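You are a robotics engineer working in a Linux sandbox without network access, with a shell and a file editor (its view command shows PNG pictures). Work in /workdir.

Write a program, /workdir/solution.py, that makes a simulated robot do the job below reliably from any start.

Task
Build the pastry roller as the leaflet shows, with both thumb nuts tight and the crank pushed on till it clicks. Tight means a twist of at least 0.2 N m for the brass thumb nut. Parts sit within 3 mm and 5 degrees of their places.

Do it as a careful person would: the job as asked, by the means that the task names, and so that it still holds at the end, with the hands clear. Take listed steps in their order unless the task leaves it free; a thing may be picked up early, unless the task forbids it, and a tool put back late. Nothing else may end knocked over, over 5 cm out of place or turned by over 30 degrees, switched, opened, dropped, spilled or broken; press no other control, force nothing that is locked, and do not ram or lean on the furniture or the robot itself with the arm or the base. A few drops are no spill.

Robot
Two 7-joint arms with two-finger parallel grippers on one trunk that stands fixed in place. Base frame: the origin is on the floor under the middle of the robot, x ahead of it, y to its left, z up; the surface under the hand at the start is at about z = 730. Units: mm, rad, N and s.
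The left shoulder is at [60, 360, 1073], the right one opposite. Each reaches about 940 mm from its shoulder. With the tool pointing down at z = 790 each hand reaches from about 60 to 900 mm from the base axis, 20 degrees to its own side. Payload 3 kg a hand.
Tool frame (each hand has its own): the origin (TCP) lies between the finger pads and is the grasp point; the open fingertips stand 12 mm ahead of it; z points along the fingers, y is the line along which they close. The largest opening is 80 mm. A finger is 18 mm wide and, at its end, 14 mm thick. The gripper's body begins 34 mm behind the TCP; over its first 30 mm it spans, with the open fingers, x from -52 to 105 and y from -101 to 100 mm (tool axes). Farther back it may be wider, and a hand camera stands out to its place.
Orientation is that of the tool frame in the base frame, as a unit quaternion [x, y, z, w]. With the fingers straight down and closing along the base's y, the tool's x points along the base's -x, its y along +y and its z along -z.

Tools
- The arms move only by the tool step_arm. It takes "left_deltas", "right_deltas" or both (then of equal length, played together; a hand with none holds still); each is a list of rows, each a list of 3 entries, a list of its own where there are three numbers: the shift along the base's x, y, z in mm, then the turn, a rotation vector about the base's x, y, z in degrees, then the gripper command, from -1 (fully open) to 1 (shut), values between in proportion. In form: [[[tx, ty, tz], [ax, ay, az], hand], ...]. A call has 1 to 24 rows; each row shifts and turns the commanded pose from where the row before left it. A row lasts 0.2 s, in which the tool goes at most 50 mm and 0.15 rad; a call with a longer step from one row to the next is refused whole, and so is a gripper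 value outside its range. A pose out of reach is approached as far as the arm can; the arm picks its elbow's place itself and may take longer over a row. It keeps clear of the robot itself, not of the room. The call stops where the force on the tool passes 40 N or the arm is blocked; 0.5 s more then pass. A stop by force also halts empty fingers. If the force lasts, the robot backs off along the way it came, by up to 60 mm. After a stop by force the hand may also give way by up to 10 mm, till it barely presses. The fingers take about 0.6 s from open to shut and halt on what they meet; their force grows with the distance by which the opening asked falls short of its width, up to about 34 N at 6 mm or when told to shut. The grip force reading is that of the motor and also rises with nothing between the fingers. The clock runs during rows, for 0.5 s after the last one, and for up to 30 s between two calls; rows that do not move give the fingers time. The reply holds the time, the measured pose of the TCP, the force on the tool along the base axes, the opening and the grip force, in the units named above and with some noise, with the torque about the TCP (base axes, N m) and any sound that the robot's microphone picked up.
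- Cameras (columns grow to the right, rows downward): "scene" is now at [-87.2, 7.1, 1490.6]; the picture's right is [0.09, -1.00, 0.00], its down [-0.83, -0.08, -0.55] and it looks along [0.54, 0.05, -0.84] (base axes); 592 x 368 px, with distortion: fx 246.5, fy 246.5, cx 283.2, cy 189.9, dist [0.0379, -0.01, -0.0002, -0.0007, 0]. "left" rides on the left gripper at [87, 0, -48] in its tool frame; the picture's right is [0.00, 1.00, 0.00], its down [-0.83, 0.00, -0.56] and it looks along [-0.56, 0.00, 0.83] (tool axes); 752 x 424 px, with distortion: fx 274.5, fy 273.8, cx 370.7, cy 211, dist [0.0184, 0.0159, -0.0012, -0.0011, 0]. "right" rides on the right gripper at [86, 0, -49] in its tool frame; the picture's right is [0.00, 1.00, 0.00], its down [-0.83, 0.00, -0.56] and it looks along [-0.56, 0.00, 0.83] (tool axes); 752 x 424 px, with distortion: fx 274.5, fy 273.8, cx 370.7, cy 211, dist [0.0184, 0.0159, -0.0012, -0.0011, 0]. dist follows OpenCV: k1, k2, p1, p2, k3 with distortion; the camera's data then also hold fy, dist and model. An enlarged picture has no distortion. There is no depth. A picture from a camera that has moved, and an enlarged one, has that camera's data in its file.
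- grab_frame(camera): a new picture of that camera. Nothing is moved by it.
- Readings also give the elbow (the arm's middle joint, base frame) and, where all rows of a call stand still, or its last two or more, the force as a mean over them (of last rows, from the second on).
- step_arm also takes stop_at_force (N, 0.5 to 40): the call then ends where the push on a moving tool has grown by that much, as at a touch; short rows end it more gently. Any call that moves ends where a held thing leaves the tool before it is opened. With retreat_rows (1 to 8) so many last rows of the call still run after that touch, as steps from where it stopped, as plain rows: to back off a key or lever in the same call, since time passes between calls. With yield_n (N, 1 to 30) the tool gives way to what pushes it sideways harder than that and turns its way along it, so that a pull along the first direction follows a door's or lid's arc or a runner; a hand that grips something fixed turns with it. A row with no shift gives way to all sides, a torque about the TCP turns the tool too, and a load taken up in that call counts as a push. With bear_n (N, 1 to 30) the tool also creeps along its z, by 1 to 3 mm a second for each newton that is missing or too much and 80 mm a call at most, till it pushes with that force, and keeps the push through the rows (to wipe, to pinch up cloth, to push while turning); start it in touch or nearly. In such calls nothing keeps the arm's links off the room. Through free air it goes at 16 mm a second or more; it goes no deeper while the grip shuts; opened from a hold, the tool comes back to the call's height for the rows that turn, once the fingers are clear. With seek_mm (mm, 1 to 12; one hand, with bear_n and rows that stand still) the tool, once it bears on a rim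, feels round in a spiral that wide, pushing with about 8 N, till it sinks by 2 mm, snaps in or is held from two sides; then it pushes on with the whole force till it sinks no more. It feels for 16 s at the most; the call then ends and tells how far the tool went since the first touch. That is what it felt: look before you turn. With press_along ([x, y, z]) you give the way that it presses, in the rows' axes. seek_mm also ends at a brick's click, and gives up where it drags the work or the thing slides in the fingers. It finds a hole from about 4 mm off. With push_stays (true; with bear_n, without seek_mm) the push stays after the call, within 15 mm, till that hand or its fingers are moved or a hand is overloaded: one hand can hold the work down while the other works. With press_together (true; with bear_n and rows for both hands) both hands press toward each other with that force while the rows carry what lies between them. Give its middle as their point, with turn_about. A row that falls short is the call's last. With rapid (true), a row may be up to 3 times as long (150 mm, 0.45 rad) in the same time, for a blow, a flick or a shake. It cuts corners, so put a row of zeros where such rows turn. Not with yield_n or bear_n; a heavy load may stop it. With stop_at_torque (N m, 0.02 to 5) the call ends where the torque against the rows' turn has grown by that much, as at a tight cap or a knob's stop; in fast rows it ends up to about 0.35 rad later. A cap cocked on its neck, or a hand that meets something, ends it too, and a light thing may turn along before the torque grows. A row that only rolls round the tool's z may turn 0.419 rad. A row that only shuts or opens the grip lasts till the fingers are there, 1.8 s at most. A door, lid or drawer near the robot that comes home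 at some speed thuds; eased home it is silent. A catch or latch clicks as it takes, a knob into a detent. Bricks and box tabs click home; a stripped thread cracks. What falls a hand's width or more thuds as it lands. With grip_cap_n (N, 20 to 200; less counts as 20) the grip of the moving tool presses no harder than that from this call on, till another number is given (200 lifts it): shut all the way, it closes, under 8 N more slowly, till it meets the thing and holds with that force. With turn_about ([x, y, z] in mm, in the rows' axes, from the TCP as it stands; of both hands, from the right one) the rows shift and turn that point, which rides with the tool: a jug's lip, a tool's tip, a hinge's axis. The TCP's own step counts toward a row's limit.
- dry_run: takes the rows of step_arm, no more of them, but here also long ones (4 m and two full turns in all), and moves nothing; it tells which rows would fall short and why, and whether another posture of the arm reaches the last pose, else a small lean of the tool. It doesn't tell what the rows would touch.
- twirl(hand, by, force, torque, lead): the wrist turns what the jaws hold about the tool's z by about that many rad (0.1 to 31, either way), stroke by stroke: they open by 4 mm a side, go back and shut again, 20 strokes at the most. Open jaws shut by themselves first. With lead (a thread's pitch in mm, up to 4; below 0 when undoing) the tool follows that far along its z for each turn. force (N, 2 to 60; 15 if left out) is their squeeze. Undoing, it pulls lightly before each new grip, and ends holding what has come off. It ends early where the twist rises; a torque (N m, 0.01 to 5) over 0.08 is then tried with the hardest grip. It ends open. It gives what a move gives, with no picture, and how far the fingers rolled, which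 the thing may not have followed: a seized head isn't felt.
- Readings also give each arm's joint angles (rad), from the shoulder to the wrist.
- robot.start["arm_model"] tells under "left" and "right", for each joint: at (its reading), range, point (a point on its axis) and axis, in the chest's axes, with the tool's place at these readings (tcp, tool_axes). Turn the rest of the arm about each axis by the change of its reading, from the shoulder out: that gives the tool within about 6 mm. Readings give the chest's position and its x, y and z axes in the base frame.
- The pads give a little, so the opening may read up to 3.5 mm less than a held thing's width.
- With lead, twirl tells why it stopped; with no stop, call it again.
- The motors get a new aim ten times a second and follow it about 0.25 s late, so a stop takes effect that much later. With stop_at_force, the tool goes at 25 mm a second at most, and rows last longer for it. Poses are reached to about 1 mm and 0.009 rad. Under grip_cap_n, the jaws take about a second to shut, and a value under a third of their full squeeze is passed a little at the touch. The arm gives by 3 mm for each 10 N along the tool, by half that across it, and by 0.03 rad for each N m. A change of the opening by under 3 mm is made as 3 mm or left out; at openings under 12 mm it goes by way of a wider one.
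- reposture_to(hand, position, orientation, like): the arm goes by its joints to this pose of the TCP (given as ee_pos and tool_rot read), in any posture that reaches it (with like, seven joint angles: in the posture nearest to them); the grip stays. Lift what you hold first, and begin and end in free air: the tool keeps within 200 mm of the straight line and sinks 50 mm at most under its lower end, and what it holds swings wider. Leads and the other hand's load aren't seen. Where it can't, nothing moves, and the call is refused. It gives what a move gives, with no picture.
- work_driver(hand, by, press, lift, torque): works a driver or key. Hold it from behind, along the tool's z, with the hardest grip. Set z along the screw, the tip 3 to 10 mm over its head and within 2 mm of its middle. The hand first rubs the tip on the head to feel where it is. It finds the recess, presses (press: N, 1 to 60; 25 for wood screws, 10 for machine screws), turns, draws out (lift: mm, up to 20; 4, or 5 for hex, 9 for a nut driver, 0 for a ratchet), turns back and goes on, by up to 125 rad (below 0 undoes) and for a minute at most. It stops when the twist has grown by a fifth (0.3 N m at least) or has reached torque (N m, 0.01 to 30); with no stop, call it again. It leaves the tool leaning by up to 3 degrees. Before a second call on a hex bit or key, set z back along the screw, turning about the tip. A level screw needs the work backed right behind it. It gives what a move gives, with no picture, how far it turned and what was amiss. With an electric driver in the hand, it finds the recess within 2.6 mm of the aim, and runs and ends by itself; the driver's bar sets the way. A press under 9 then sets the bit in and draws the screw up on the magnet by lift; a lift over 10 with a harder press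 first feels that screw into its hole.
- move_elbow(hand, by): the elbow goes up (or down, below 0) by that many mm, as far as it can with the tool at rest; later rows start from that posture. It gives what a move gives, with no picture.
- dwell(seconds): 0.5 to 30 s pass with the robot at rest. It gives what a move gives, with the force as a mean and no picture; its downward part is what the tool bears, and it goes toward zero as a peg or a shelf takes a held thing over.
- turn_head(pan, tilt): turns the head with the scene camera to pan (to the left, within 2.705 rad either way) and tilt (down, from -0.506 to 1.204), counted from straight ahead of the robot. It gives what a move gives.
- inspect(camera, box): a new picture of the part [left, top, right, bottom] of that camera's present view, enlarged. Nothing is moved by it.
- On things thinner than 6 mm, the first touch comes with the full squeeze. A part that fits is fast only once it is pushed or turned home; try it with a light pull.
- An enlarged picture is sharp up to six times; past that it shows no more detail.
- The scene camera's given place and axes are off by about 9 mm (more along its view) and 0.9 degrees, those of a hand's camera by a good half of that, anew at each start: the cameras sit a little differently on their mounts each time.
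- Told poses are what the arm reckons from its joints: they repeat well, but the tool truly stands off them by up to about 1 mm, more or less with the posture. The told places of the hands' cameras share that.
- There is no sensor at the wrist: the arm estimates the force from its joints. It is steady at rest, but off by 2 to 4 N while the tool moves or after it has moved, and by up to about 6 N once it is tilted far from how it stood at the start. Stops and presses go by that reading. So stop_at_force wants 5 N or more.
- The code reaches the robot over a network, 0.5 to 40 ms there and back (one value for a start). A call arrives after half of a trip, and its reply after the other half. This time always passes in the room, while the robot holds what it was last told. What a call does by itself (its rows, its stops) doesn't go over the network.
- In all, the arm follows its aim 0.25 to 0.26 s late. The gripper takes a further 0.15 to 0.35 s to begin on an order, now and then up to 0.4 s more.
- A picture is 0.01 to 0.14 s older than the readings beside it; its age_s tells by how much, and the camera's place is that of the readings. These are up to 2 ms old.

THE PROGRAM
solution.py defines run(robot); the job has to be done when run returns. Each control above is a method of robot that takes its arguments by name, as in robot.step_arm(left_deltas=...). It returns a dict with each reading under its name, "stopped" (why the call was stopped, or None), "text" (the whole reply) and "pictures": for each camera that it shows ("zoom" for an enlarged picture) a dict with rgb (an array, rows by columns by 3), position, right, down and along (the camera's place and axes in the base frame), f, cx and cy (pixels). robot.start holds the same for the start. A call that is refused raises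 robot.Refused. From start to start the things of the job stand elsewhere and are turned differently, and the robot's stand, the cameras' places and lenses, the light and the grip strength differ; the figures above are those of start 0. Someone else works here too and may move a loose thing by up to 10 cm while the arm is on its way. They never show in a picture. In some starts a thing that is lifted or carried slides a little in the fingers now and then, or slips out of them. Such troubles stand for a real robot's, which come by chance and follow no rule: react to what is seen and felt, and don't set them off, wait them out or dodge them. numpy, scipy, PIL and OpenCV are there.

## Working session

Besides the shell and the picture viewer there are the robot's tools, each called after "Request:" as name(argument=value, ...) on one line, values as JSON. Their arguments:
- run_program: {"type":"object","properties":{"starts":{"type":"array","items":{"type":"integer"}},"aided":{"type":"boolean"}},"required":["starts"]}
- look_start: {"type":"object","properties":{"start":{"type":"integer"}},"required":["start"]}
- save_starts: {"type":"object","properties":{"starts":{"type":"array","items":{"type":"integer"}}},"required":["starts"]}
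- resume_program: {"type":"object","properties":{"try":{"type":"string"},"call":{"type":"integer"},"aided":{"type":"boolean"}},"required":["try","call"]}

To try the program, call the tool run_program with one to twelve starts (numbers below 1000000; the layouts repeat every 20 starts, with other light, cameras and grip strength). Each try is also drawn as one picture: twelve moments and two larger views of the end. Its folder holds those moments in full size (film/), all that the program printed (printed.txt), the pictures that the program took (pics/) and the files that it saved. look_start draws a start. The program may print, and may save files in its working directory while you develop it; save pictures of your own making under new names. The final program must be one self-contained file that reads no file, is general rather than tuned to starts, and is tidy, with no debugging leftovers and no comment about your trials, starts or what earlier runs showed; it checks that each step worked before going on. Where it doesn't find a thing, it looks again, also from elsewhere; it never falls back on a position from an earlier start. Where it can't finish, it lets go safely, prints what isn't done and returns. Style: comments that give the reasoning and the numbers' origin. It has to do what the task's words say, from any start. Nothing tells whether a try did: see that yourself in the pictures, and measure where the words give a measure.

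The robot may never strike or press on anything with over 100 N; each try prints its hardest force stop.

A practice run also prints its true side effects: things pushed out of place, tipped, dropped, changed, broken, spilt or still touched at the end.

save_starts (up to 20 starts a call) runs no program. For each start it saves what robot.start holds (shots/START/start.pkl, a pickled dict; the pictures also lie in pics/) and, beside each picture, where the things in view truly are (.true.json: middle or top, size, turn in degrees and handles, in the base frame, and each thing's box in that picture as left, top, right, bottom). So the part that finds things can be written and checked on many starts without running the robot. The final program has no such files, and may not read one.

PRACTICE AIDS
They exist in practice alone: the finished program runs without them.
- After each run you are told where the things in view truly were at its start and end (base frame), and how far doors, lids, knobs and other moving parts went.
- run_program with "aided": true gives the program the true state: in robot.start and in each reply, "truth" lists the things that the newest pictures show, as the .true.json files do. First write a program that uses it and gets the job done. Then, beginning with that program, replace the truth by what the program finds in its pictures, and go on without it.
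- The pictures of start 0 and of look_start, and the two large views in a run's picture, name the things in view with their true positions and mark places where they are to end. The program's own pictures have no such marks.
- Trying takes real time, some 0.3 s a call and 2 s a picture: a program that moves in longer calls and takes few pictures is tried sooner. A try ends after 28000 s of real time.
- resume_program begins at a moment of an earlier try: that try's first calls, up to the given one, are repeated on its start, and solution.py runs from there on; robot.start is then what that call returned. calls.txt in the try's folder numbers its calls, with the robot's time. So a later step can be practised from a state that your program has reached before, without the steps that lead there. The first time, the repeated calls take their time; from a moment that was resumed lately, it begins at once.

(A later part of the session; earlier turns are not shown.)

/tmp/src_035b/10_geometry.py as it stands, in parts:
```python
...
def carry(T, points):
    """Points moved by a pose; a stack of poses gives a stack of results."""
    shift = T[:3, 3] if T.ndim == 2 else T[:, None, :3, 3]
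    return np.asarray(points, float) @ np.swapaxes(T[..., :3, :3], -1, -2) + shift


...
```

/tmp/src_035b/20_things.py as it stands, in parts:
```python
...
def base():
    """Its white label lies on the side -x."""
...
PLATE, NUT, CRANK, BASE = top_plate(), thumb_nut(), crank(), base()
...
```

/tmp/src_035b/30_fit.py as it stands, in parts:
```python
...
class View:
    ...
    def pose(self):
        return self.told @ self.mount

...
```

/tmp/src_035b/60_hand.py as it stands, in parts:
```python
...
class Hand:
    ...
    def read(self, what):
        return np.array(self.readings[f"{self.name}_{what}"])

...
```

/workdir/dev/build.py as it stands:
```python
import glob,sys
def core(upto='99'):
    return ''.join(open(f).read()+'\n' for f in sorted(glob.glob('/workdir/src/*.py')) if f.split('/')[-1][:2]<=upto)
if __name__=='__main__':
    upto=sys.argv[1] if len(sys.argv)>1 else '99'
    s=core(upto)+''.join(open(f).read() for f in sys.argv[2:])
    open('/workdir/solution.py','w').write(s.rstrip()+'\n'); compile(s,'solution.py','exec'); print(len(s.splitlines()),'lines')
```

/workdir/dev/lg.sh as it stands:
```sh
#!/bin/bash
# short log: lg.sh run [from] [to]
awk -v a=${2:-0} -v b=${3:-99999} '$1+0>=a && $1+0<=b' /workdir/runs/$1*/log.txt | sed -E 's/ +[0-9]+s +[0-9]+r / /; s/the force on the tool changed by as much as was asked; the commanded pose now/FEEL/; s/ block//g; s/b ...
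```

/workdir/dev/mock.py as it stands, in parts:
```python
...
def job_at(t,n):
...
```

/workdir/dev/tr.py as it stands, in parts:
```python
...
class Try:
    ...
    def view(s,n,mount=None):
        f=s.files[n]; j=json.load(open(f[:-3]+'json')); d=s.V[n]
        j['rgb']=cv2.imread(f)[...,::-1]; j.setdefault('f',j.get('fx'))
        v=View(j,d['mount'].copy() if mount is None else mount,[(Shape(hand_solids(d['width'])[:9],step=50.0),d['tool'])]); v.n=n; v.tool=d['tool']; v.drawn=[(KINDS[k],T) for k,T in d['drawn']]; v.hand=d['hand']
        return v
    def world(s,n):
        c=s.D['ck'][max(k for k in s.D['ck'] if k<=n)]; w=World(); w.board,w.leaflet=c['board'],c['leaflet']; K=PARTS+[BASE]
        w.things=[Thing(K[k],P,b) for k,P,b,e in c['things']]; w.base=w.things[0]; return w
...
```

Request:
run_program(starts=[135,136,137,138,139,140,141,142])

```text
start 135: the program ran to its end; ended at 1162 s after 524 calls; force stops 0; side effects: none; picture: runs/038_start135/film.png
truly, at the start (base frame, mm): bronze seat block middle [627.0, 86.0, 752.0], turned 50.0 degrees; bronze seat block middle [369.0, -483.0, 744.0], turned 68.0 degrees; white spacer block middle [428.0, 23.0, 759.0], turned -22.0 degrees; white spacer block middle [625.0, -249.0, 759.0], turned -63.0 degrees; black cover block middle [352.0, -56.0, 751.0], turned 27.0 degrees; black cover block middle [568.0, -255.0, 751.0], turned 168.0 degrees; wooden roller middle [611.0, 212.0, 758.0], turned 180.0 degrees; steel drive roller middle [521.0, 201.0, 758.0], turned 180.0 degrees; red top plate middle [403.0, 160.0, 750.0], turned 46.0 degrees; brass thumb nut middle [559.0, -400.0, 748.0], turned -105.0 degrees; brass thumb nut middle [432.0, -83.0, 748.0], turned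 145.0 degrees; roller crank middle [421.0, -391.0, 749.0], turned 0.0 degrees; green prep board middle [495.0, -63.0, 737.0], turned -90.0 degrees; roller base middle [525.0, -43.0, 806.0], turned -90.0 degrees; roller leaflet middle [818.0, -62.0, 863.0], turned -98.0 degrees
truly, at the end (base frame, mm): bronze seat block middle [525.0, 27.0, 768.0], turned 90.0 degrees; bronze seat block middle [526.0, -114.0, 768.0], turned 90.0 degrees; white spacer block middle [525.0, 27.0, 803.0], turned -89.0 degrees; white spacer block middle [526.0, -114.0, 803.0], turned 90.0 degrees; black cover block middle [525.0, 27.0, 836.0], turned 89.0 degrees; black cover block middle [526.0, -113.0, 836.0], turned -90.0 degrees; wooden roller middle [525.0, -44.0, 782.0], turned -180.0 degrees; steel drive roller middle [525.0, -54.0, 823.0], turned -180.0 degrees; red top plate middle [525.0, -43.0, 861.0], turned 90.0 degrees; brass thumb nut middle [545.0, -113.0, 865.0], turned 139.0 degrees; brass thumb nut middle [505.0, 27.0, 865.0], turned -114.0 degrees; roller crank middle [524.0, -164.0, 797.0], turned 180.0 degrees
The pastry roller is built.

start 136: the program ran to its end; ended at 1188 s after 573 calls; force stops 1, the hardest at 40 N; side effects: none; picture: runs/038_start136/film.png
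truly, at the start (base frame, mm): bronze seat block middle [587.0, -445.0, 744.0], turned 172.0 degrees; bronze seat block middle [314.0, -141.0, 752.0], turned -157.0 degrees; white spacer block middle [261.0, -286.0, 756.0], turned 48.0 degrees; white spacer block middle [353.0, -437.0, 755.0], turned -166.0 degrees; black cover block middle [375.0, 84.0, 751.0], turned -37.0 degrees; black cover block middle [484.0, -139.0, 751.0], turned -169.0 degrees; wooden roller middle [561.0, 262.0, 758.0], turned -180.0 degrees; steel drive roller middle [471.0, 251.0, 758.0], turned 180.0 degrees; red top plate middle [349.0, 193.0, 750.0], turned 28.0 degrees; brass thumb nut middle [546.0, -276.0, 748.0], turned 32.0 degrees; brass thumb nut middle [415.0, -262.0, 748.0], turned 113.0 degrees; roller crank middle [372.0, -341.0, 749.0], turned 0.0 degrees; roller base middle [475.0, 7.0, 806.0], turned -90.0 degrees; green prep board middle [445.0, -13.0, 737.0], turned -90.0 degrees; roller leaflet middle [760.0, 16.0, 863.0], turned -89.0 degrees
truly, at the end (base frame, mm): bronze seat block middle [475.0, 77.0, 768.0], turned 90.0 degrees; bronze seat block middle [475.0, -63.0, 768.0], turned 90.0 degrees; white spacer block middle [475.0, -63.0, 803.0], turned 90.0 degrees; white spacer block middle [475.0, 77.0, 803.0], turned -90.0 degrees; black cover block middle [475.0, 77.0, 836.0], turned 91.0 degrees; black cover block middle [475.0, -63.0, 836.0], turned -90.0 degrees; wooden roller middle [475.0, 7.0, 782.0], turned 180.0 degrees; steel drive roller middle [475.0, -4.0, 823.0], turned -180.0 degrees; red top plate middle [475.0, 7.0, 861.0], turned 90.0 degrees; brass thumb nut middle [455.0, 77.0, 865.0], turned -18.0 degrees; brass thumb nut middle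 [495.0, -63.0, 865.0], turned -115.0 degrees; roller crank middle [476.0, -114.0, 797.0], turned 0.0 degrees
Trying again: the left camera can't get there.
Trying again: the right camera can't get there.
Trying again: stopped in row 1 (left hand): the force on the tool passed its limit at 40 N (the readings are from after the stop); the commanded pose is now the measured one.
Trying again: the black cover block has slipped out.
The pastry roller is built.

start 137: the program ran to its end; ended at 1608 s after 837 calls; force stops 0; side effects: none; picture: runs/038_start137/film.png
truly, at the start (base frame, mm): bronze seat block middle [234.0, -308.0, 752.0], turned -27.0 degrees; bronze seat block middle [513.0, -168.0, 752.0], turned 106.0 degrees; white spacer block middle [383.0, -480.0, 756.0], turned -48.0 degrees; white spacer block middle [522.0, -81.0, 759.0], turned 180.0 degrees; black cover block middle [506.0, -253.0, 751.0], turned 73.0 degrees; black cover block middle [429.0, -184.0, 751.0], turned 5.0 degrees; wooden roller middle [511.0, 212.0, 758.0], turned -180.0 degrees; steel drive roller middle [421.0, 201.0, 758.0], turned 180.0 degrees; red top plate middle [299.0, 253.0, 750.0], turned 165.0 degrees; brass thumb nut middle [346.0, -261.0, 748.0], turned -85.0 degrees; brass thumb nut middle [559.0, -356.0, 748.0], turned -66.0 degrees; roller crank middle [322.0, -391.0, 749.0], turned 0.0 degrees; roller leaflet middle [721.0, -20.0, 863.0], turned -80.0 degrees; roller base middle [425.0, -43.0, 806.0], turned -90.0 degrees
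truly, at the end (base frame, mm): bronze seat block middle [424.0, -112.0, 768.0], turned 90.0 degrees; bronze seat block middle [424.0, 27.0, 768.0], turned 90.0 degrees; white spacer block middle [424.0, 28.0, 803.0], turned -90.0 degrees; white spacer block middle [424.0, -113.0, 803.0], turned 90.0 degrees; black cover block middle [424.0, 27.0, 836.0], turned 91.0 degrees; black cover block middle [424.0, -113.0, 836.0], turned 91.0 degrees; wooden roller middle [425.0, -42.0, 782.0], turned 180.0 degrees; steel drive roller middle [424.0, -53.0, 823.0], turned -180.0 degrees; red top plate middle [425.0, -43.0, 861.0], turned -90.0 degrees; brass thumb nut middle [445.0, -113.0, 865.0], turned -169.0 degrees; brass thumb nut middle [405.0, 27.0, 865.0], turned -157.0 degrees; roller crank middle [425.0, -162.0, 797.0], turned 0.0 degrees
Trying again: the right camera can't get there.
Trying again: the left camera can't get there.
Trying again: the black cover block has slipped out.
Trying again: the top plate has slipped out.
Trying again: the top plate has slipped out.
Trying again: the crank doesn't come to hang straight.
Trying again: the crank doesn't come to hang straight.
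The pastry roller is built.

start 138: the program ran to its end; ended at 1147 s after 526 calls; force stops 0; side effects: none; picture: runs/038_start138/film.png
truly, at the start (base frame, mm): bronze seat block middle [316.0, 67.0, 752.0], turned 82.0 degrees; bronze seat block middle [627.0, -237.0, 750.0], turned 103.0 degrees; white spacer block middle [569.0, -223.0, 759.0], turned 1.0 degrees; white spacer block middle [389.0, -56.0, 759.0], turned 10.0 degrees; black cover block middle [283.0, -270.0, 751.0], turned 156.0 degrees; black cover block middle [589.0, -103.0, 751.0], turned 71.0 degrees; wooden roller middle [561.0, 312.0, 758.0], turned 180.0 degrees; steel drive roller middle [471.0, 301.0, 758.0], turned 180.0 degrees; red top plate middle [367.0, 380.0, 750.0], turned 108.0 degrees; brass thumb nut middle [634.0, -342.0, 743.0], turned -92.0 degrees; brass thumb nut middle [437.0, -337.0, 748.0], turned 95.0 degrees; roller crank middle [371.0, -291.0, 749.0], turned 0.0 degrees; roller base middle [475.0, 57.0, 806.0], turned -90.0 degrees; roller leaflet middle [749.0, 86.0, 863.0], turned -93.0 degrees; green prep board middle [445.0, 37.0, 737.0], turned -90.0 degrees
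truly, at the end (base frame, mm): bronze seat block middle [474.0, -13.0, 768.0], turned 90.0 degrees; bronze seat block middle [475.0, 126.0, 768.0], turned 90.0 degrees; white spacer block middle [475.0, -14.0, 803.0], turned -90.0 degrees; white spacer block middle [475.0, 126.0, 803.0], turned 90.0 degrees; black cover block middle [476.0, 127.0, 836.0], turned 89.0 degrees; black cover block middle [475.0, -13.0, 836.0], turned 90.0 degrees; wooden roller middle [475.0, 56.0, 782.0], turned 180.0 degrees; steel drive roller middle [475.0, 46.0, 823.0], turned -180.0 degrees; red top plate middle [474.0, 56.0, 861.0], turned 90.0 degrees; brass thumb nut middle [455.0, 127.0, 865.0], turned -127.0 degrees; brass thumb nut middle [495.0, -13.0, 865.0], turned 62.0 degrees; roller crank middle [475.0, -63.0, 797.0], turned 179.0 degrees
Trying again: the right camera can't get there.
The pastry roller is built.

start 139: the program ran to its end; ended at 1212 s after 549 calls; force stops 0; side effects: none; picture: runs/038_start139/film.png
truly, at the start (base frame, mm): bronze seat block middle [482.0, -76.0, 752.0], turned -139.0 degrees; bronze seat block middle [526.0, -446.0, 739.0], turned -66.0 degrees; white spacer block middle [412.0, -263.0, 756.0], turned -135.0 degrees; white spacer block middle [722.0, -391.0, 759.0], turned -79.0 degrees; black cover block middle [432.0, -158.0, 751.0], turned 18.0 degrees; black cover block middle [726.0, -196.0, 751.0], turned -118.0 degrees; wooden roller middle [711.0, 262.0, 758.0], turned 180.0 degrees; steel drive roller middle [621.0, 251.0, 758.0], turned 180.0 degrees; red top plate middle [422.0, 264.0, 750.0], turned 93.0 degrees; brass thumb nut middle [561.0, -143.0, 748.0], turned 144.0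 degrees; brass thumb nut middle [600.0, -344.0, 748.0], turned -26.0 degrees; roller crank middle [521.0, -341.0, 749.0], turned 0.0 degrees; roller base middle [625.0, 7.0, 806.0], turned -90.0 degrees; green prep board middle [595.0, -13.0, 737.0], turned -90.0 degrees; roller leaflet middle [899.0, 14.0, 863.0], turned -87.0 degrees
truly, at the end (base frame, mm): bronze seat block middle [625.0, -64.0, 768.0], turned 90.0 degrees; bronze seat block middle [625.0, 77.0, 768.0], turned -90.0 degrees; white spacer block middle [625.0, 77.0, 803.0], turned -90.0 degrees; white spacer block middle [625.0, -63.0, 803.0], turned -90.0 degrees; black cover block middle [626.0, -63.0, 836.0], turned -89.0 degrees; black cover block middle [625.0, 77.0, 836.0], turned -90.0 degrees; wooden roller middle [625.0, 6.0, 782.0], turned 180.0 degrees; steel drive roller middle [625.0, -3.0, 823.0], turned -180.0 degrees; red top plate middle [625.0, 7.0, 861.0], turned 90.0 degrees; brass thumb nut middle [604.0, 77.0, 865.0], turned 127.0 degrees; brass thumb nut middle [645.0, -63.0, 865.0], turned 97.0 degrees; roller crank middle [624.0, -113.0, 797.0], turned 180.0 degrees
The pastry roller is built.

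start 140: the program ran to its end; ended at 1204 s after 538 calls; force stops 0; side effects: none; picture: runs/038_start140/film.png
truly, at the start (base frame, mm): bronze seat block middle [572.0, -419.0, 744.0], turned 104.0 degrees; bronze seat block middle [464.0, -395.0, 744.0], turned 107.0 degrees; white spacer block middle [290.0, 104.0, 759.0], turned 147.0 degrees; white spacer block middle [322.0, 1.0, 759.0], turned -59.0 degrees; black cover block middle [262.0, -101.0, 751.0], turned 158.0 degrees; black cover block middle [534.0, -108.0, 751.0], turned -175.0 degrees; wooden roller middle [511.0, 312.0, 758.0], turned 180.0 degrees; steel drive roller middle [421.0, 301.0, 758.0], turned 180.0 degrees; red top plate middle [303.0, 296.0, 750.0], turned 45.0 degrees; brass thumb nut middle [336.0, -110.0, 748.0], turned 73.0 degrees; brass thumb nut middle [529.0, 6.0, 748.0], turned -50.0 degrees; roller crank middle [321.0, -291.0, 749.0], turned 0.0 degrees; roller leaflet middle [696.0, -39.0, 863.0], turned -90.0 degrees; roller base middle [425.0, 57.0, 806.0], turned -90.0 degrees; green prep board middle [395.0, 37.0, 737.0], turned -90.0 degrees
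truly, at the end (base frame, mm): bronze seat block middle [426.0, -13.0, 768.0], turned 90.0 degrees; bronze seat block middle [425.0, 127.0, 768.0], turned 91.0 degrees; white spacer block middle [425.0, 126.0, 803.0], turned 90.0 degrees; white spacer block middle [426.0, -14.0, 803.0], turned 90.0 degrees; black cover block middle [425.0, -13.0, 836.0], turned 90.0 degrees; black cover block middle [425.0, 126.0, 836.0], turned -90.0 degrees; wooden roller middle [425.0, 56.0, 782.0], turned -180.0 degrees; steel drive roller middle [425.0, 46.0, 823.0], turned -180.0 degrees; red top plate middle [426.0, 57.0, 861.0], turned -90.0 degrees; brass thumb nut middle [445.0, -13.0, 865.0], turned 13.0 degrees; brass thumb nut middle [405.0, 127.0, 865.0], turned 11.0 degrees; roller crank middle [426.0, -64.0, 797.0], turned 0.0 degrees
The pastry roller is built.

start 141: the program ran to its end; ended at 1081 s after 506 calls; force stops 0; side effects: none; picture: runs/038_start141/film.png
truly, at the start (base frame, mm): bronze seat block middle [500.0, -149.0, 752.0], turned -96.0 degrees; bronze seat block middle [362.0, -189.0, 752.0], turned -126.0 degrees; white spacer block middle [467.0, -425.0, 757.0], turned -168.0 degrees; white spacer block middle [387.0, -35.0, 759.0], turned 154.0 degrees; black cover block middle [344.0, -113.0, 751.0], turned 58.0 degrees; black cover block middle [654.0, -369.0, 751.0], turned -48.0 degrees; wooden roller middle [611.0, 262.0, 758.0], turned 180.0 degrees; steel drive roller middle [521.0, 251.0, 758.0], turned 180.0 degrees; red top plate middle [388.0, 246.0, 750.0], turned 137.0 degrees; brass thumb nut middle [534.0, -398.0, 748.0], turned -144.0 degrees; brass thumb nut middle [386.0, -244.0,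 748.0], turned -1.0 degrees; roller crank middle [421.0, -341.0, 749.0], turned 0.0 degrees; roller leaflet middle [791.0, 63.0, 863.0], turned -92.0 degrees; roller base middle [525.0, 7.0, 806.0], turned -90.0 degrees; green prep board middle [495.0, -13.0, 737.0], turned -90.0 degrees
truly, at the end (base frame, mm): bronze seat block middle [525.0, -63.0, 768.0], turned -90.0 degrees; bronze seat block middle [525.0, 77.0, 768.0], turned -90.0 degrees; white spacer block middle [526.0, -63.0, 803.0], turned 90.0 degrees; white spacer block middle [526.0, 77.0, 803.0], turned -90.0 degrees; black cover block middle [525.0, 78.0, 836.0], turned -90.0 degrees; black cover block middle [525.0, -64.0, 836.0], turned -90.0 degrees; wooden roller middle [525.0, 8.0, 782.0], turned -180.0 degrees; steel drive roller middle [525.0, -3.0, 823.0], turned -180.0 degrees; red top plate middle [525.0, 6.0, 861.0], turned 90.0 degrees; brass thumb nut middle [545.0, -63.0, 865.0], turned 35.0 degrees; brass thumb nut middle [505.0, 77.0, 865.0], turned 97.0 degrees; roller crank middle [526.0, -112.0, 797.0], turned 0.0 degrees
The pastry roller is built.

start 142: the program ran to its end; ended at 1482 s after 701 calls; force stops 0; side effects: none; picture: runs/038_start142/film.png
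truly, at the start (base frame, mm): bronze seat block middle [637.0, -223.0, 752.0], turned -79.0 degrees; bronze seat block middle [331.0, -295.0, 752.0], turned -44.0 degrees; white spacer block middle [597.0, -370.0, 759.0], turned -73.0 degrees; white spacer block middle [372.0, -54.0, 759.0], turned -67.0 degrees; black cover block middle [494.0, -136.0, 751.0], turned 122.0 degrees; black cover block middle [489.0, -452.0, 743.0], turned -151.0 degrees; wooden roller middle [611.0, 262.0, 758.0], turned 180.0 degrees; steel drive roller middle [521.0, 251.0, 758.0], turned 180.0 degrees; red top plate middle [388.0, 304.0, 750.0], turned -127.0 degrees; brass thumb nut middle [601.0, -125.0, 748.0], turned 128.0 degrees; brass thumb nut middle [396.0, -134.0, 748.0], turned -29.0 degrees; roller crank middle [421.0, -341.0, 749.0], turned 0.0 degrees; roller base middle [525.0, 7.0, 806.0], turned -90.0 degrees; roller leaflet middle [805.0, 45.0, 863.0], turned -88.0 degrees; green prep board middle [495.0, -13.0, 737.0], turned -90.0 degrees
truly, at the end (base frame, mm): bronze seat block middle [525.0, -62.0, 768.0], turned 90.0 degrees; bronze seat block middle [524.0, 78.0, 768.0], turned -89.0 degrees; white spacer block middle [525.0, -63.0, 803.0], turned 90.0 degrees; white spacer block middle [524.0, 77.0, 803.0], turned -89.0 degrees; black cover block middle [524.0, 77.0, 836.0], turned 91.0 degrees; black cover block middle [525.0, -63.0, 836.0], turned 90.0 degrees; wooden roller middle [524.0, 7.0, 782.0], turned 0.0 degrees; steel drive roller middle [524.0, -3.0, 823.0], turned -180.0 degrees; red top plate middle [524.0, 7.0, 861.0], turned -90.0 degrees; brass thumb nut middle [545.0, -63.0, 865.0], turned 92.0 degrees; brass thumb nut middle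 [504.0, 77.0, 865.0], turned 24.0 degrees; roller crank middle [523.0, -112.0, 797.0], turned -180.0 degrees
Trying again: the black cover block has slipped out.
Trying again: the thumb nut isn't seen clearly where it was.
Trying again: the thumb nut has slipped out.
The pastry roller is built.
```

```bash
cd /workdir; cat /tmp/start.txt; n=$(grep -m1 "passed its" runs/038_start136/log.txt | awk '{print $1}'); W=220 bash dev/lg.sh 038_start136 $((n-22)) $((n+25)); echo; grep -h -B2 -A2 "camera can't" runs/038_start13[678]/log.txt | sed -E 's/ +[0-9]+s +[0-9]+r / /; s/ +/ /g' | cut -c1-150 | head -40
```

```text
start 100 stuck {} rough {} slowest 0s

moved 20 2 black [96, -99]>[-162, 17]; 10 white [86, -4]>[-65, -231]; 11 black [68, -135]>[54, -182]; 15 black [-87, -94]>[-138, -58]; 15 thumb [136, -43]>[-80, -253]; 16 black [120, -81]>[-90, -207]; 18 thumb [97, -15]>[-179, -132]; 20 thumb [113, -65]>[-179, -12]; 22 white [113, -29]>[-112, -206]; 22 white [118, -98]>[-158, 40]; 27 black [119, -60]>[-114, -207]; 31 thumb [115, -43]>[20, -302]; 45 white [97, -28]>[5, -206]; 46 thumb [96, -28]>[94, -181]; 55 white [100, -33]>[-158, -231]; 57 thumb [100, -26]>[119, -157]; 59 black [-29, -165]>[-162, -58]; 85 black [-8, -130]>[-162, -33]; 89 black [91, -13]>[30, -182]; 93 thumb [121, -46]>[-179, -132]
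 239 load [0.8 -0.1 -0.1] [-0. -0.1 -0.1] edges 0.55 fits 1 w 39.5
 239 slide_in True miss [0.3 0.8 0.1] F [-0.1 0.7 -1.5]
 242 sought steel roller [0.3 0.8 0.3] edges 0.64 [242] 
 242 == ckpt black
 242 plan black [374.2 82.5 751.] left w 58 lean 0 cost 3.0 -> right black cover
 249 locate black [374.5 82.8 752.2] tilt 0 edges 0.68 [245, 249]
 249 plan black [374.5 82.8 752.2] left w 58 lean 10 cost 2.9 -> right black cover
 257 * step_arm left stopped in row 1 (left hand): the force on the tool passed its limit at 40 N (the readings are from after the [374.9 81.8 759.8] [-0.4 0.9 0.3] 
 259 !! TROUBLE in take stopped in row 1 (left hand): the force on the tool passed its limit at 40 N (the readings are from after the stop); the commanded pose is now the measured one
 261 == ckpt black
 261 plan black [374.5 82.8 752.2] right w 58 lean 0 cost 3.0 -> left black cover
 268 locate black [375. 83.4 751.2] tilt 0 edges 0.79 [264, 268]
 268 plan black [375. 83.4 751.2] right w 58 lean 0 cost 3.1 -> left black cover
 277 * SLIP step_arm right black from [375.9 83. 759.9] at [375.6 82.7 803.8] w 47.3
 277 !! TROUBLE in take the black has slipped out
 280 == ckpt black
```

```bash
cd /workdir; n=$(grep -m1 "snap" runs/038_start137/log.txt | awk '{print $1}'); W=170 bash dev/lg.sh 038_start137 $n | grep -v " press "
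```

```text
 640 * before snap [-1.9 -14.7 -1.1]
 640 * step_arm right snap [429.4 -151.8 850.5] [-2.8 -14.9 -2.2] 
 652 sought crank [1.8 0.9 0.2] edges 0.59 [652] hangs 153.5
 652 == ckpt crank
 654 sought crank [1.7 0.5 1.6] edges 0.44 [654] hangs 42.9
 662 * step_arm right stopped in row 9 (right hand): FEEL l [475.6 -194.9 844.2] [-1.2 -1.5 1.4] 
 665 sought crank [-1.3 0.3 0.3] edges 0.70 [665] hangs 4.3
 673 sought crank [-1.1 0.7 0.4] edges 0.69 [673] hangs 4.6
 683 sought crank [-1. 0.6 0.4] edges 0.71 [683] hangs 4.1
 693 sought crank [-1.4 0.5 0.5] edges 0.67 [693] hangs 4.5
 699 !! TROUBLE in hang the crank doesn't come to hang straight
 702 == ckpt crank
 723 base [-0.2 -0.2 1.1] [0.4 0.5 0.1] edges 0.51
 723 survey 
 729 base [0.7 0.3 -0.6] [-0.3 -0.1 -0.1] edges 0.57
 729 sought crank [-0.1 0.3 0.2] edges 0.61 [725, 728] hangs 7.5
 729 == ckpt crank
 735 base [-0.6 -0.4 -0.1] [0.1 0.2 -0.1] edges 0.61
 735 sought crank [-0.1 0.6 0.3] edges 0.64 [732, 734] hangs 7.6
 744 sought crank [-1.2 0.4 0.5] edges 0.70 [744] hangs 4.2
 754 sought crank [-1.4 0.7 0.5] edges 0.67 [754] hangs 4.4
 762 sought crank [-1.2 0.6 0.5] edges 0.66 [762] hangs 3.4
 770 sought crank [-1.1 0.4 0.7] edges 0.69 [770] hangs 4.3
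 778 !! TROUBLE in hang the crank doesn't come to hang straight
 781 == ckpt crank
 818 base [0. -2.1 0.9] [-0.1 0.1 -0.2] edges 0.64
 818 survey crank [380 -122 765]
 823 base [0.3 2.7 -1.] [0.1 -0.4 -0.1] edges 0.58
 823 sought crank [0. 0.6 0.4] edges 0.59 [820, 822] hangs 4.5
 823 == ckpt crank
 825 sought crank [0.2 0.4 0.1] edges 0.60 [825] hangs 4.2
 834 sought crank [-1. 0.6 0.6] edges 0.69 [834] hangs 2.8
 837 end
```

```bash
cd /workdir; export OMP_NUM_THREADS=1; cat > /tmp/t6.py <<'EOF'
exec(open('/workdir/dev/mock.py').read())
t=Try('038_start137'); j=job_at(t,652); B=j.world.base.pose
for n in (654,665,673,683,693,725,728,732,734,744,754,762,770,820,822,825,834):
    v=t.view(n)
    for k,P in v.drawn:
        if k is CRANK:
            x,_,z=B[:3,:3].T@P[:3,0]; print(n,round(math.degrees(math.atan2(x,-z)),1),(P[:3,3]-B[:3,3]).round(1),'handle',(carry(P,(53.5,-46,0))-B[:3,3]).round(1),'cam',(v.pose[:3,3]-B[:3,3]).round(),t.D['views'][n]['hand'])
EOF
python /tmp/t6.py; sed -n '660,700p' runs/038_start137/calls.txt | cut -c1-200 | grep -v reposture | head -24; python dev/tr.py 038_start137 665 673 683 693
```

```text
654 42.5 [ -0.  -87.6  85.5] handle [  37.6 -132.4   46.1] cam [  18. -108.  246.] right
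665 4.0 [ -0.6 -84.6  85.9] handle [   3.3 -130.9   32.8] cam [  51. -271.  143.] right
673 -4.8 [ -0.3 -84.7  86.2] handle [  -4.5 -131.2   33.3] cam [  16. -256.   73.] right
683 3.8 [ -0.6 -84.8  86.2] handle [   3.2 -131.2   33.2] cam [ -18. -257.   72.] right
693 4.1 [ -0.6 -84.4  86.1] handle [   3.5 -131.    33.2] cam [  25. -256.   73.] right
725 -7.8 [  0.3 -85.8  86.3] handle [  -6.8 -131.7   33.1] cam [ -74. -191.  297.] right
728 -7.8 [  0.3 -85.8  86.3] handle [  -6.8 -131.7   33.1] cam [ 119. -219.  264.] right
732 -7.9 [  0.5 -86.1  86.3] handle [  -6.9 -131.9   33.1] cam [ 118. -218.  264.] right
734 -7.9 [  0.5 -86.1  86.3] handle [  -6.9 -131.9   33.1] cam [141. -69. 263.] right
744 3.8 [ -0.1 -85.1  86.2] handle [   3.5 -131.5   33.3] cam [ -17. -256.   75.] right
754 4.0 [ -0.5 -84.9  86.2] handle [   3.4 -131.3   33.2] cam [  24. -257.   75.] right
762 3.0 [ -0.3 -85.1  86.3] handle [   2.8 -131.5   33.2] cam [  20. -257.   75.] right
770 -4.6 [ -0.1 -85.2  86.2] handle [  -3.8 -131.7   33.2] cam [  17. -257.   75.] right
820 4.2 [ -1.1 -85.8  85.5] handle [   3.  -131.8   32.2] cam [ -15. -225.  298.] right
822 4.2 [ -1.1 -85.8  85.5] handle [   3.  -131.8   32.2] cam [ 142. -175.  265.] right
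825 3.8 [ -0.9 -85.9  85.4] handle [   2.5 -131.9   32. ] cam [ 142. -175.  265.] right
834 2.5 [ -0.7 -84.8  86.2] handle [   1.7 -131.2   33.1] cam [  19. -256.   75.] right
662 1336.9 s step_arm
663 1338.4 s step_arm
664 1340.9 s dwell
665 1341.0 s inspect
666 1342.8 s step_arm
668 1347.7 s step_arm
669 1349.2 s step_arm
670 1350.8 s step_arm
671 1352.4 s step_arm
672 1355.0 s dwell
673 1355.0 s inspect
674 1356.5 s step_arm
678 1364.3 s step_arm
679 1365.6 s step_arm
680 1366.9 s step_arm
681 1368.7 s step_arm
682 1371.2 s dwell
683 1371.2 s inspect
684 1372.7 s step_arm
688 1380.4 s step_arm
689 1381.7 s step_arm
690 1383.1 s step_arm
691 1384.8 s step_arm
692 1387.3 s dwell
```

View /tmp/a.png

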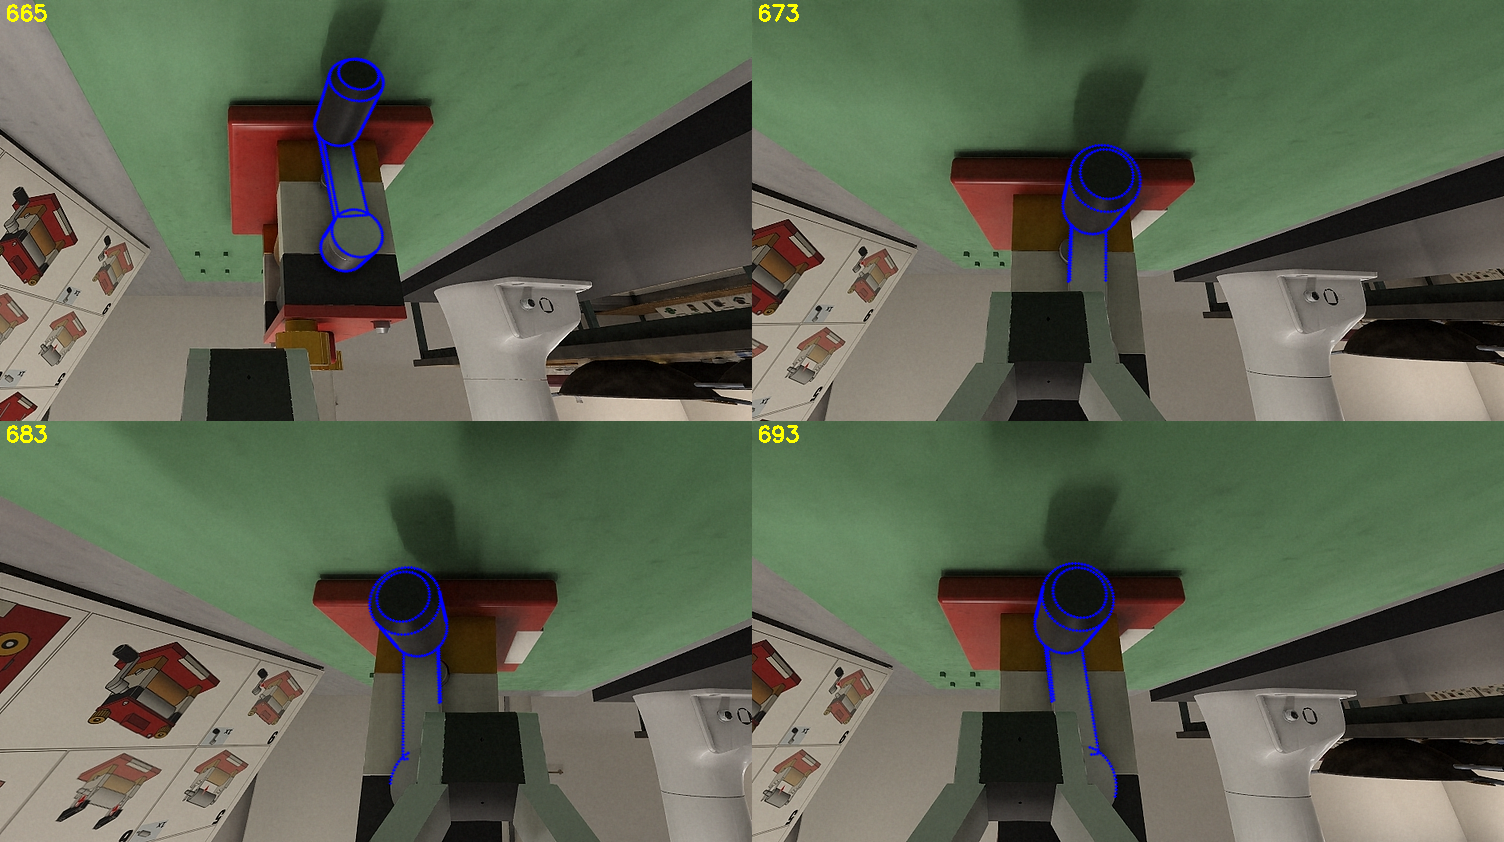

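```bash
cd /workdir; export OMP_NUM_THREADS=1; sed -n '253,260p;273,278p' runs/038_start136/calls.txt | cut -c1-100; cat > /tmp/t6.py <<'EOF'
exec(open('/workdir/dev/mock.py').read())
import glob
for d in sorted(glob.glob('/workdir/runs/03[68]_start*')):
    t=Try(d.split('/')[-1]); out=[]
    for n,v in sorted(t.D['views'].items()):
        for k,P in v['drawn']:
            if k=='crank' and P[2,3]>815 and abs(P[2,3]-823.5)<4 and v['width']<12+8*(not out) and abs(P[1,1])>.99: out.append(round(math.degrees(math.atan2(P[0,0],-P[2,0])),1))
    print(d[-3:],out)
t=Try('038_start136'); print([n for n in t.D['views'] if 240<n<300])
EOF
python /tmp/t6.py; W=200 bash dev/lg.sh 038_start136 280 345 | head -20; python dev/tr.py 038_start136 249 254r 268 274r
```

```text
253 438.0 s reposture_to
254 438.0 s inspect
255 438.8 s step_arm
256 441.7 s step_arm
257 442.7 s step_arm
258 443.6 s step_arm
259 445.2 s step_arm
260 446.6 s reposture_to
273 469.3 s inspect
274 470.1 s step_arm
275 473.0 s step_arm
276 474.6 s step_arm
277 476.2 s step_arm
278 477.3 s reposture_to
303 [-80.2, 0.3]
307 []
309 []
310 [155.0, 3.7, -1.4]
311 []
313 [154.9, 3.4, -1.0]
135 [154.6, 3.7, -1.9]
136 [154.2, 2.7]
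137 [154.8, 4.3, -4.5, 4.1, 4.4, -7.5, -7.5, -7.6, -7.6, 4.2, 4.3, 3.4, -4.3, 4.5, 4.5, 4.2, 2.8]
138 [155.5, -0.3]
139 [154.9, 3.1, -2.1]
140 [154.6, 2.9, 1.9]
141 [154.6, 3.2, 2.3]
142 [154.8, 3.3, -2.2]
[242, 245, 249, 254, 264, 268, 273, 282, 284, 286, 288, 290, 292, 294, 296, 298]
 280 == ckpt black
 317 base [-0.2 0.6 0.4] [0.1 -0.1 0.] edges 0.67
 317 survey top pl [348 192 738]; crank [346 -307 749]; black [375 80 752]; black [486 -137 751]; thumb [547 -275 748]; thumb [416 -262 748]
 317 plan black [375.3 80.4 751.7] right w 58 lean 0 cost 3.0 -> left black cover
 324 locate black [376.9 82.5 751.] tilt 0 edges 0.76 [320, 324]
 324 plan black [376.9 82.5 751.] right w 58 lean 0 cost 3.1 -> left black cover
 333 taken w 57.4 look edges 0.84 
 337 load [-0.7 -0.5 1.1] [0.3 -0.1 0.1] edges 0.77 fits 1 w 57.4
 338 base [1.8 1.9 -0.2] [-0. 0.1 0.2] edges 0.63
 342 load [-0. -0.1 -0.3] [-0.2 0.3 0.2] edges 0.73 fits 1 w 57.4
 342 slide_in True miss [-0.5 0.7 0.6] F [-2.2 4.1 3.5]
 345 sought left black [-1.7 0.4 0.5] edges 0.80 [345] 
 345 == ckpt black
 345 plan black [485.6 -137.4 751.1] right w 18 lean 20 cost 3.1 -> right black coverTraceback (most recent call last):
  File "/workdir/dev/tr.py", line 34, in <module>
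    v=t.view(int(n.rstrip('r'))); im=draw(v,[] if n.endswith('r') else [(k.shape,T) for k,T in v.drawn]); cv2.putText(im,n,(5,20),0,0.7,(255,255,0),2); ims.append(im)
  File "/workdir/dev/tr.py", line 13, in view
    f=s.files[n]; j=json.load(open(f[:-3]+'json')); d=s.V[n]
      ~~~~~~~^^^
KeyError: 274
```

```bash
cd /workdir; export OMP_NUM_THREADS=1; python dev/tr.py 038_start136 249 254r 273r 324
```

```text
(no output)
```

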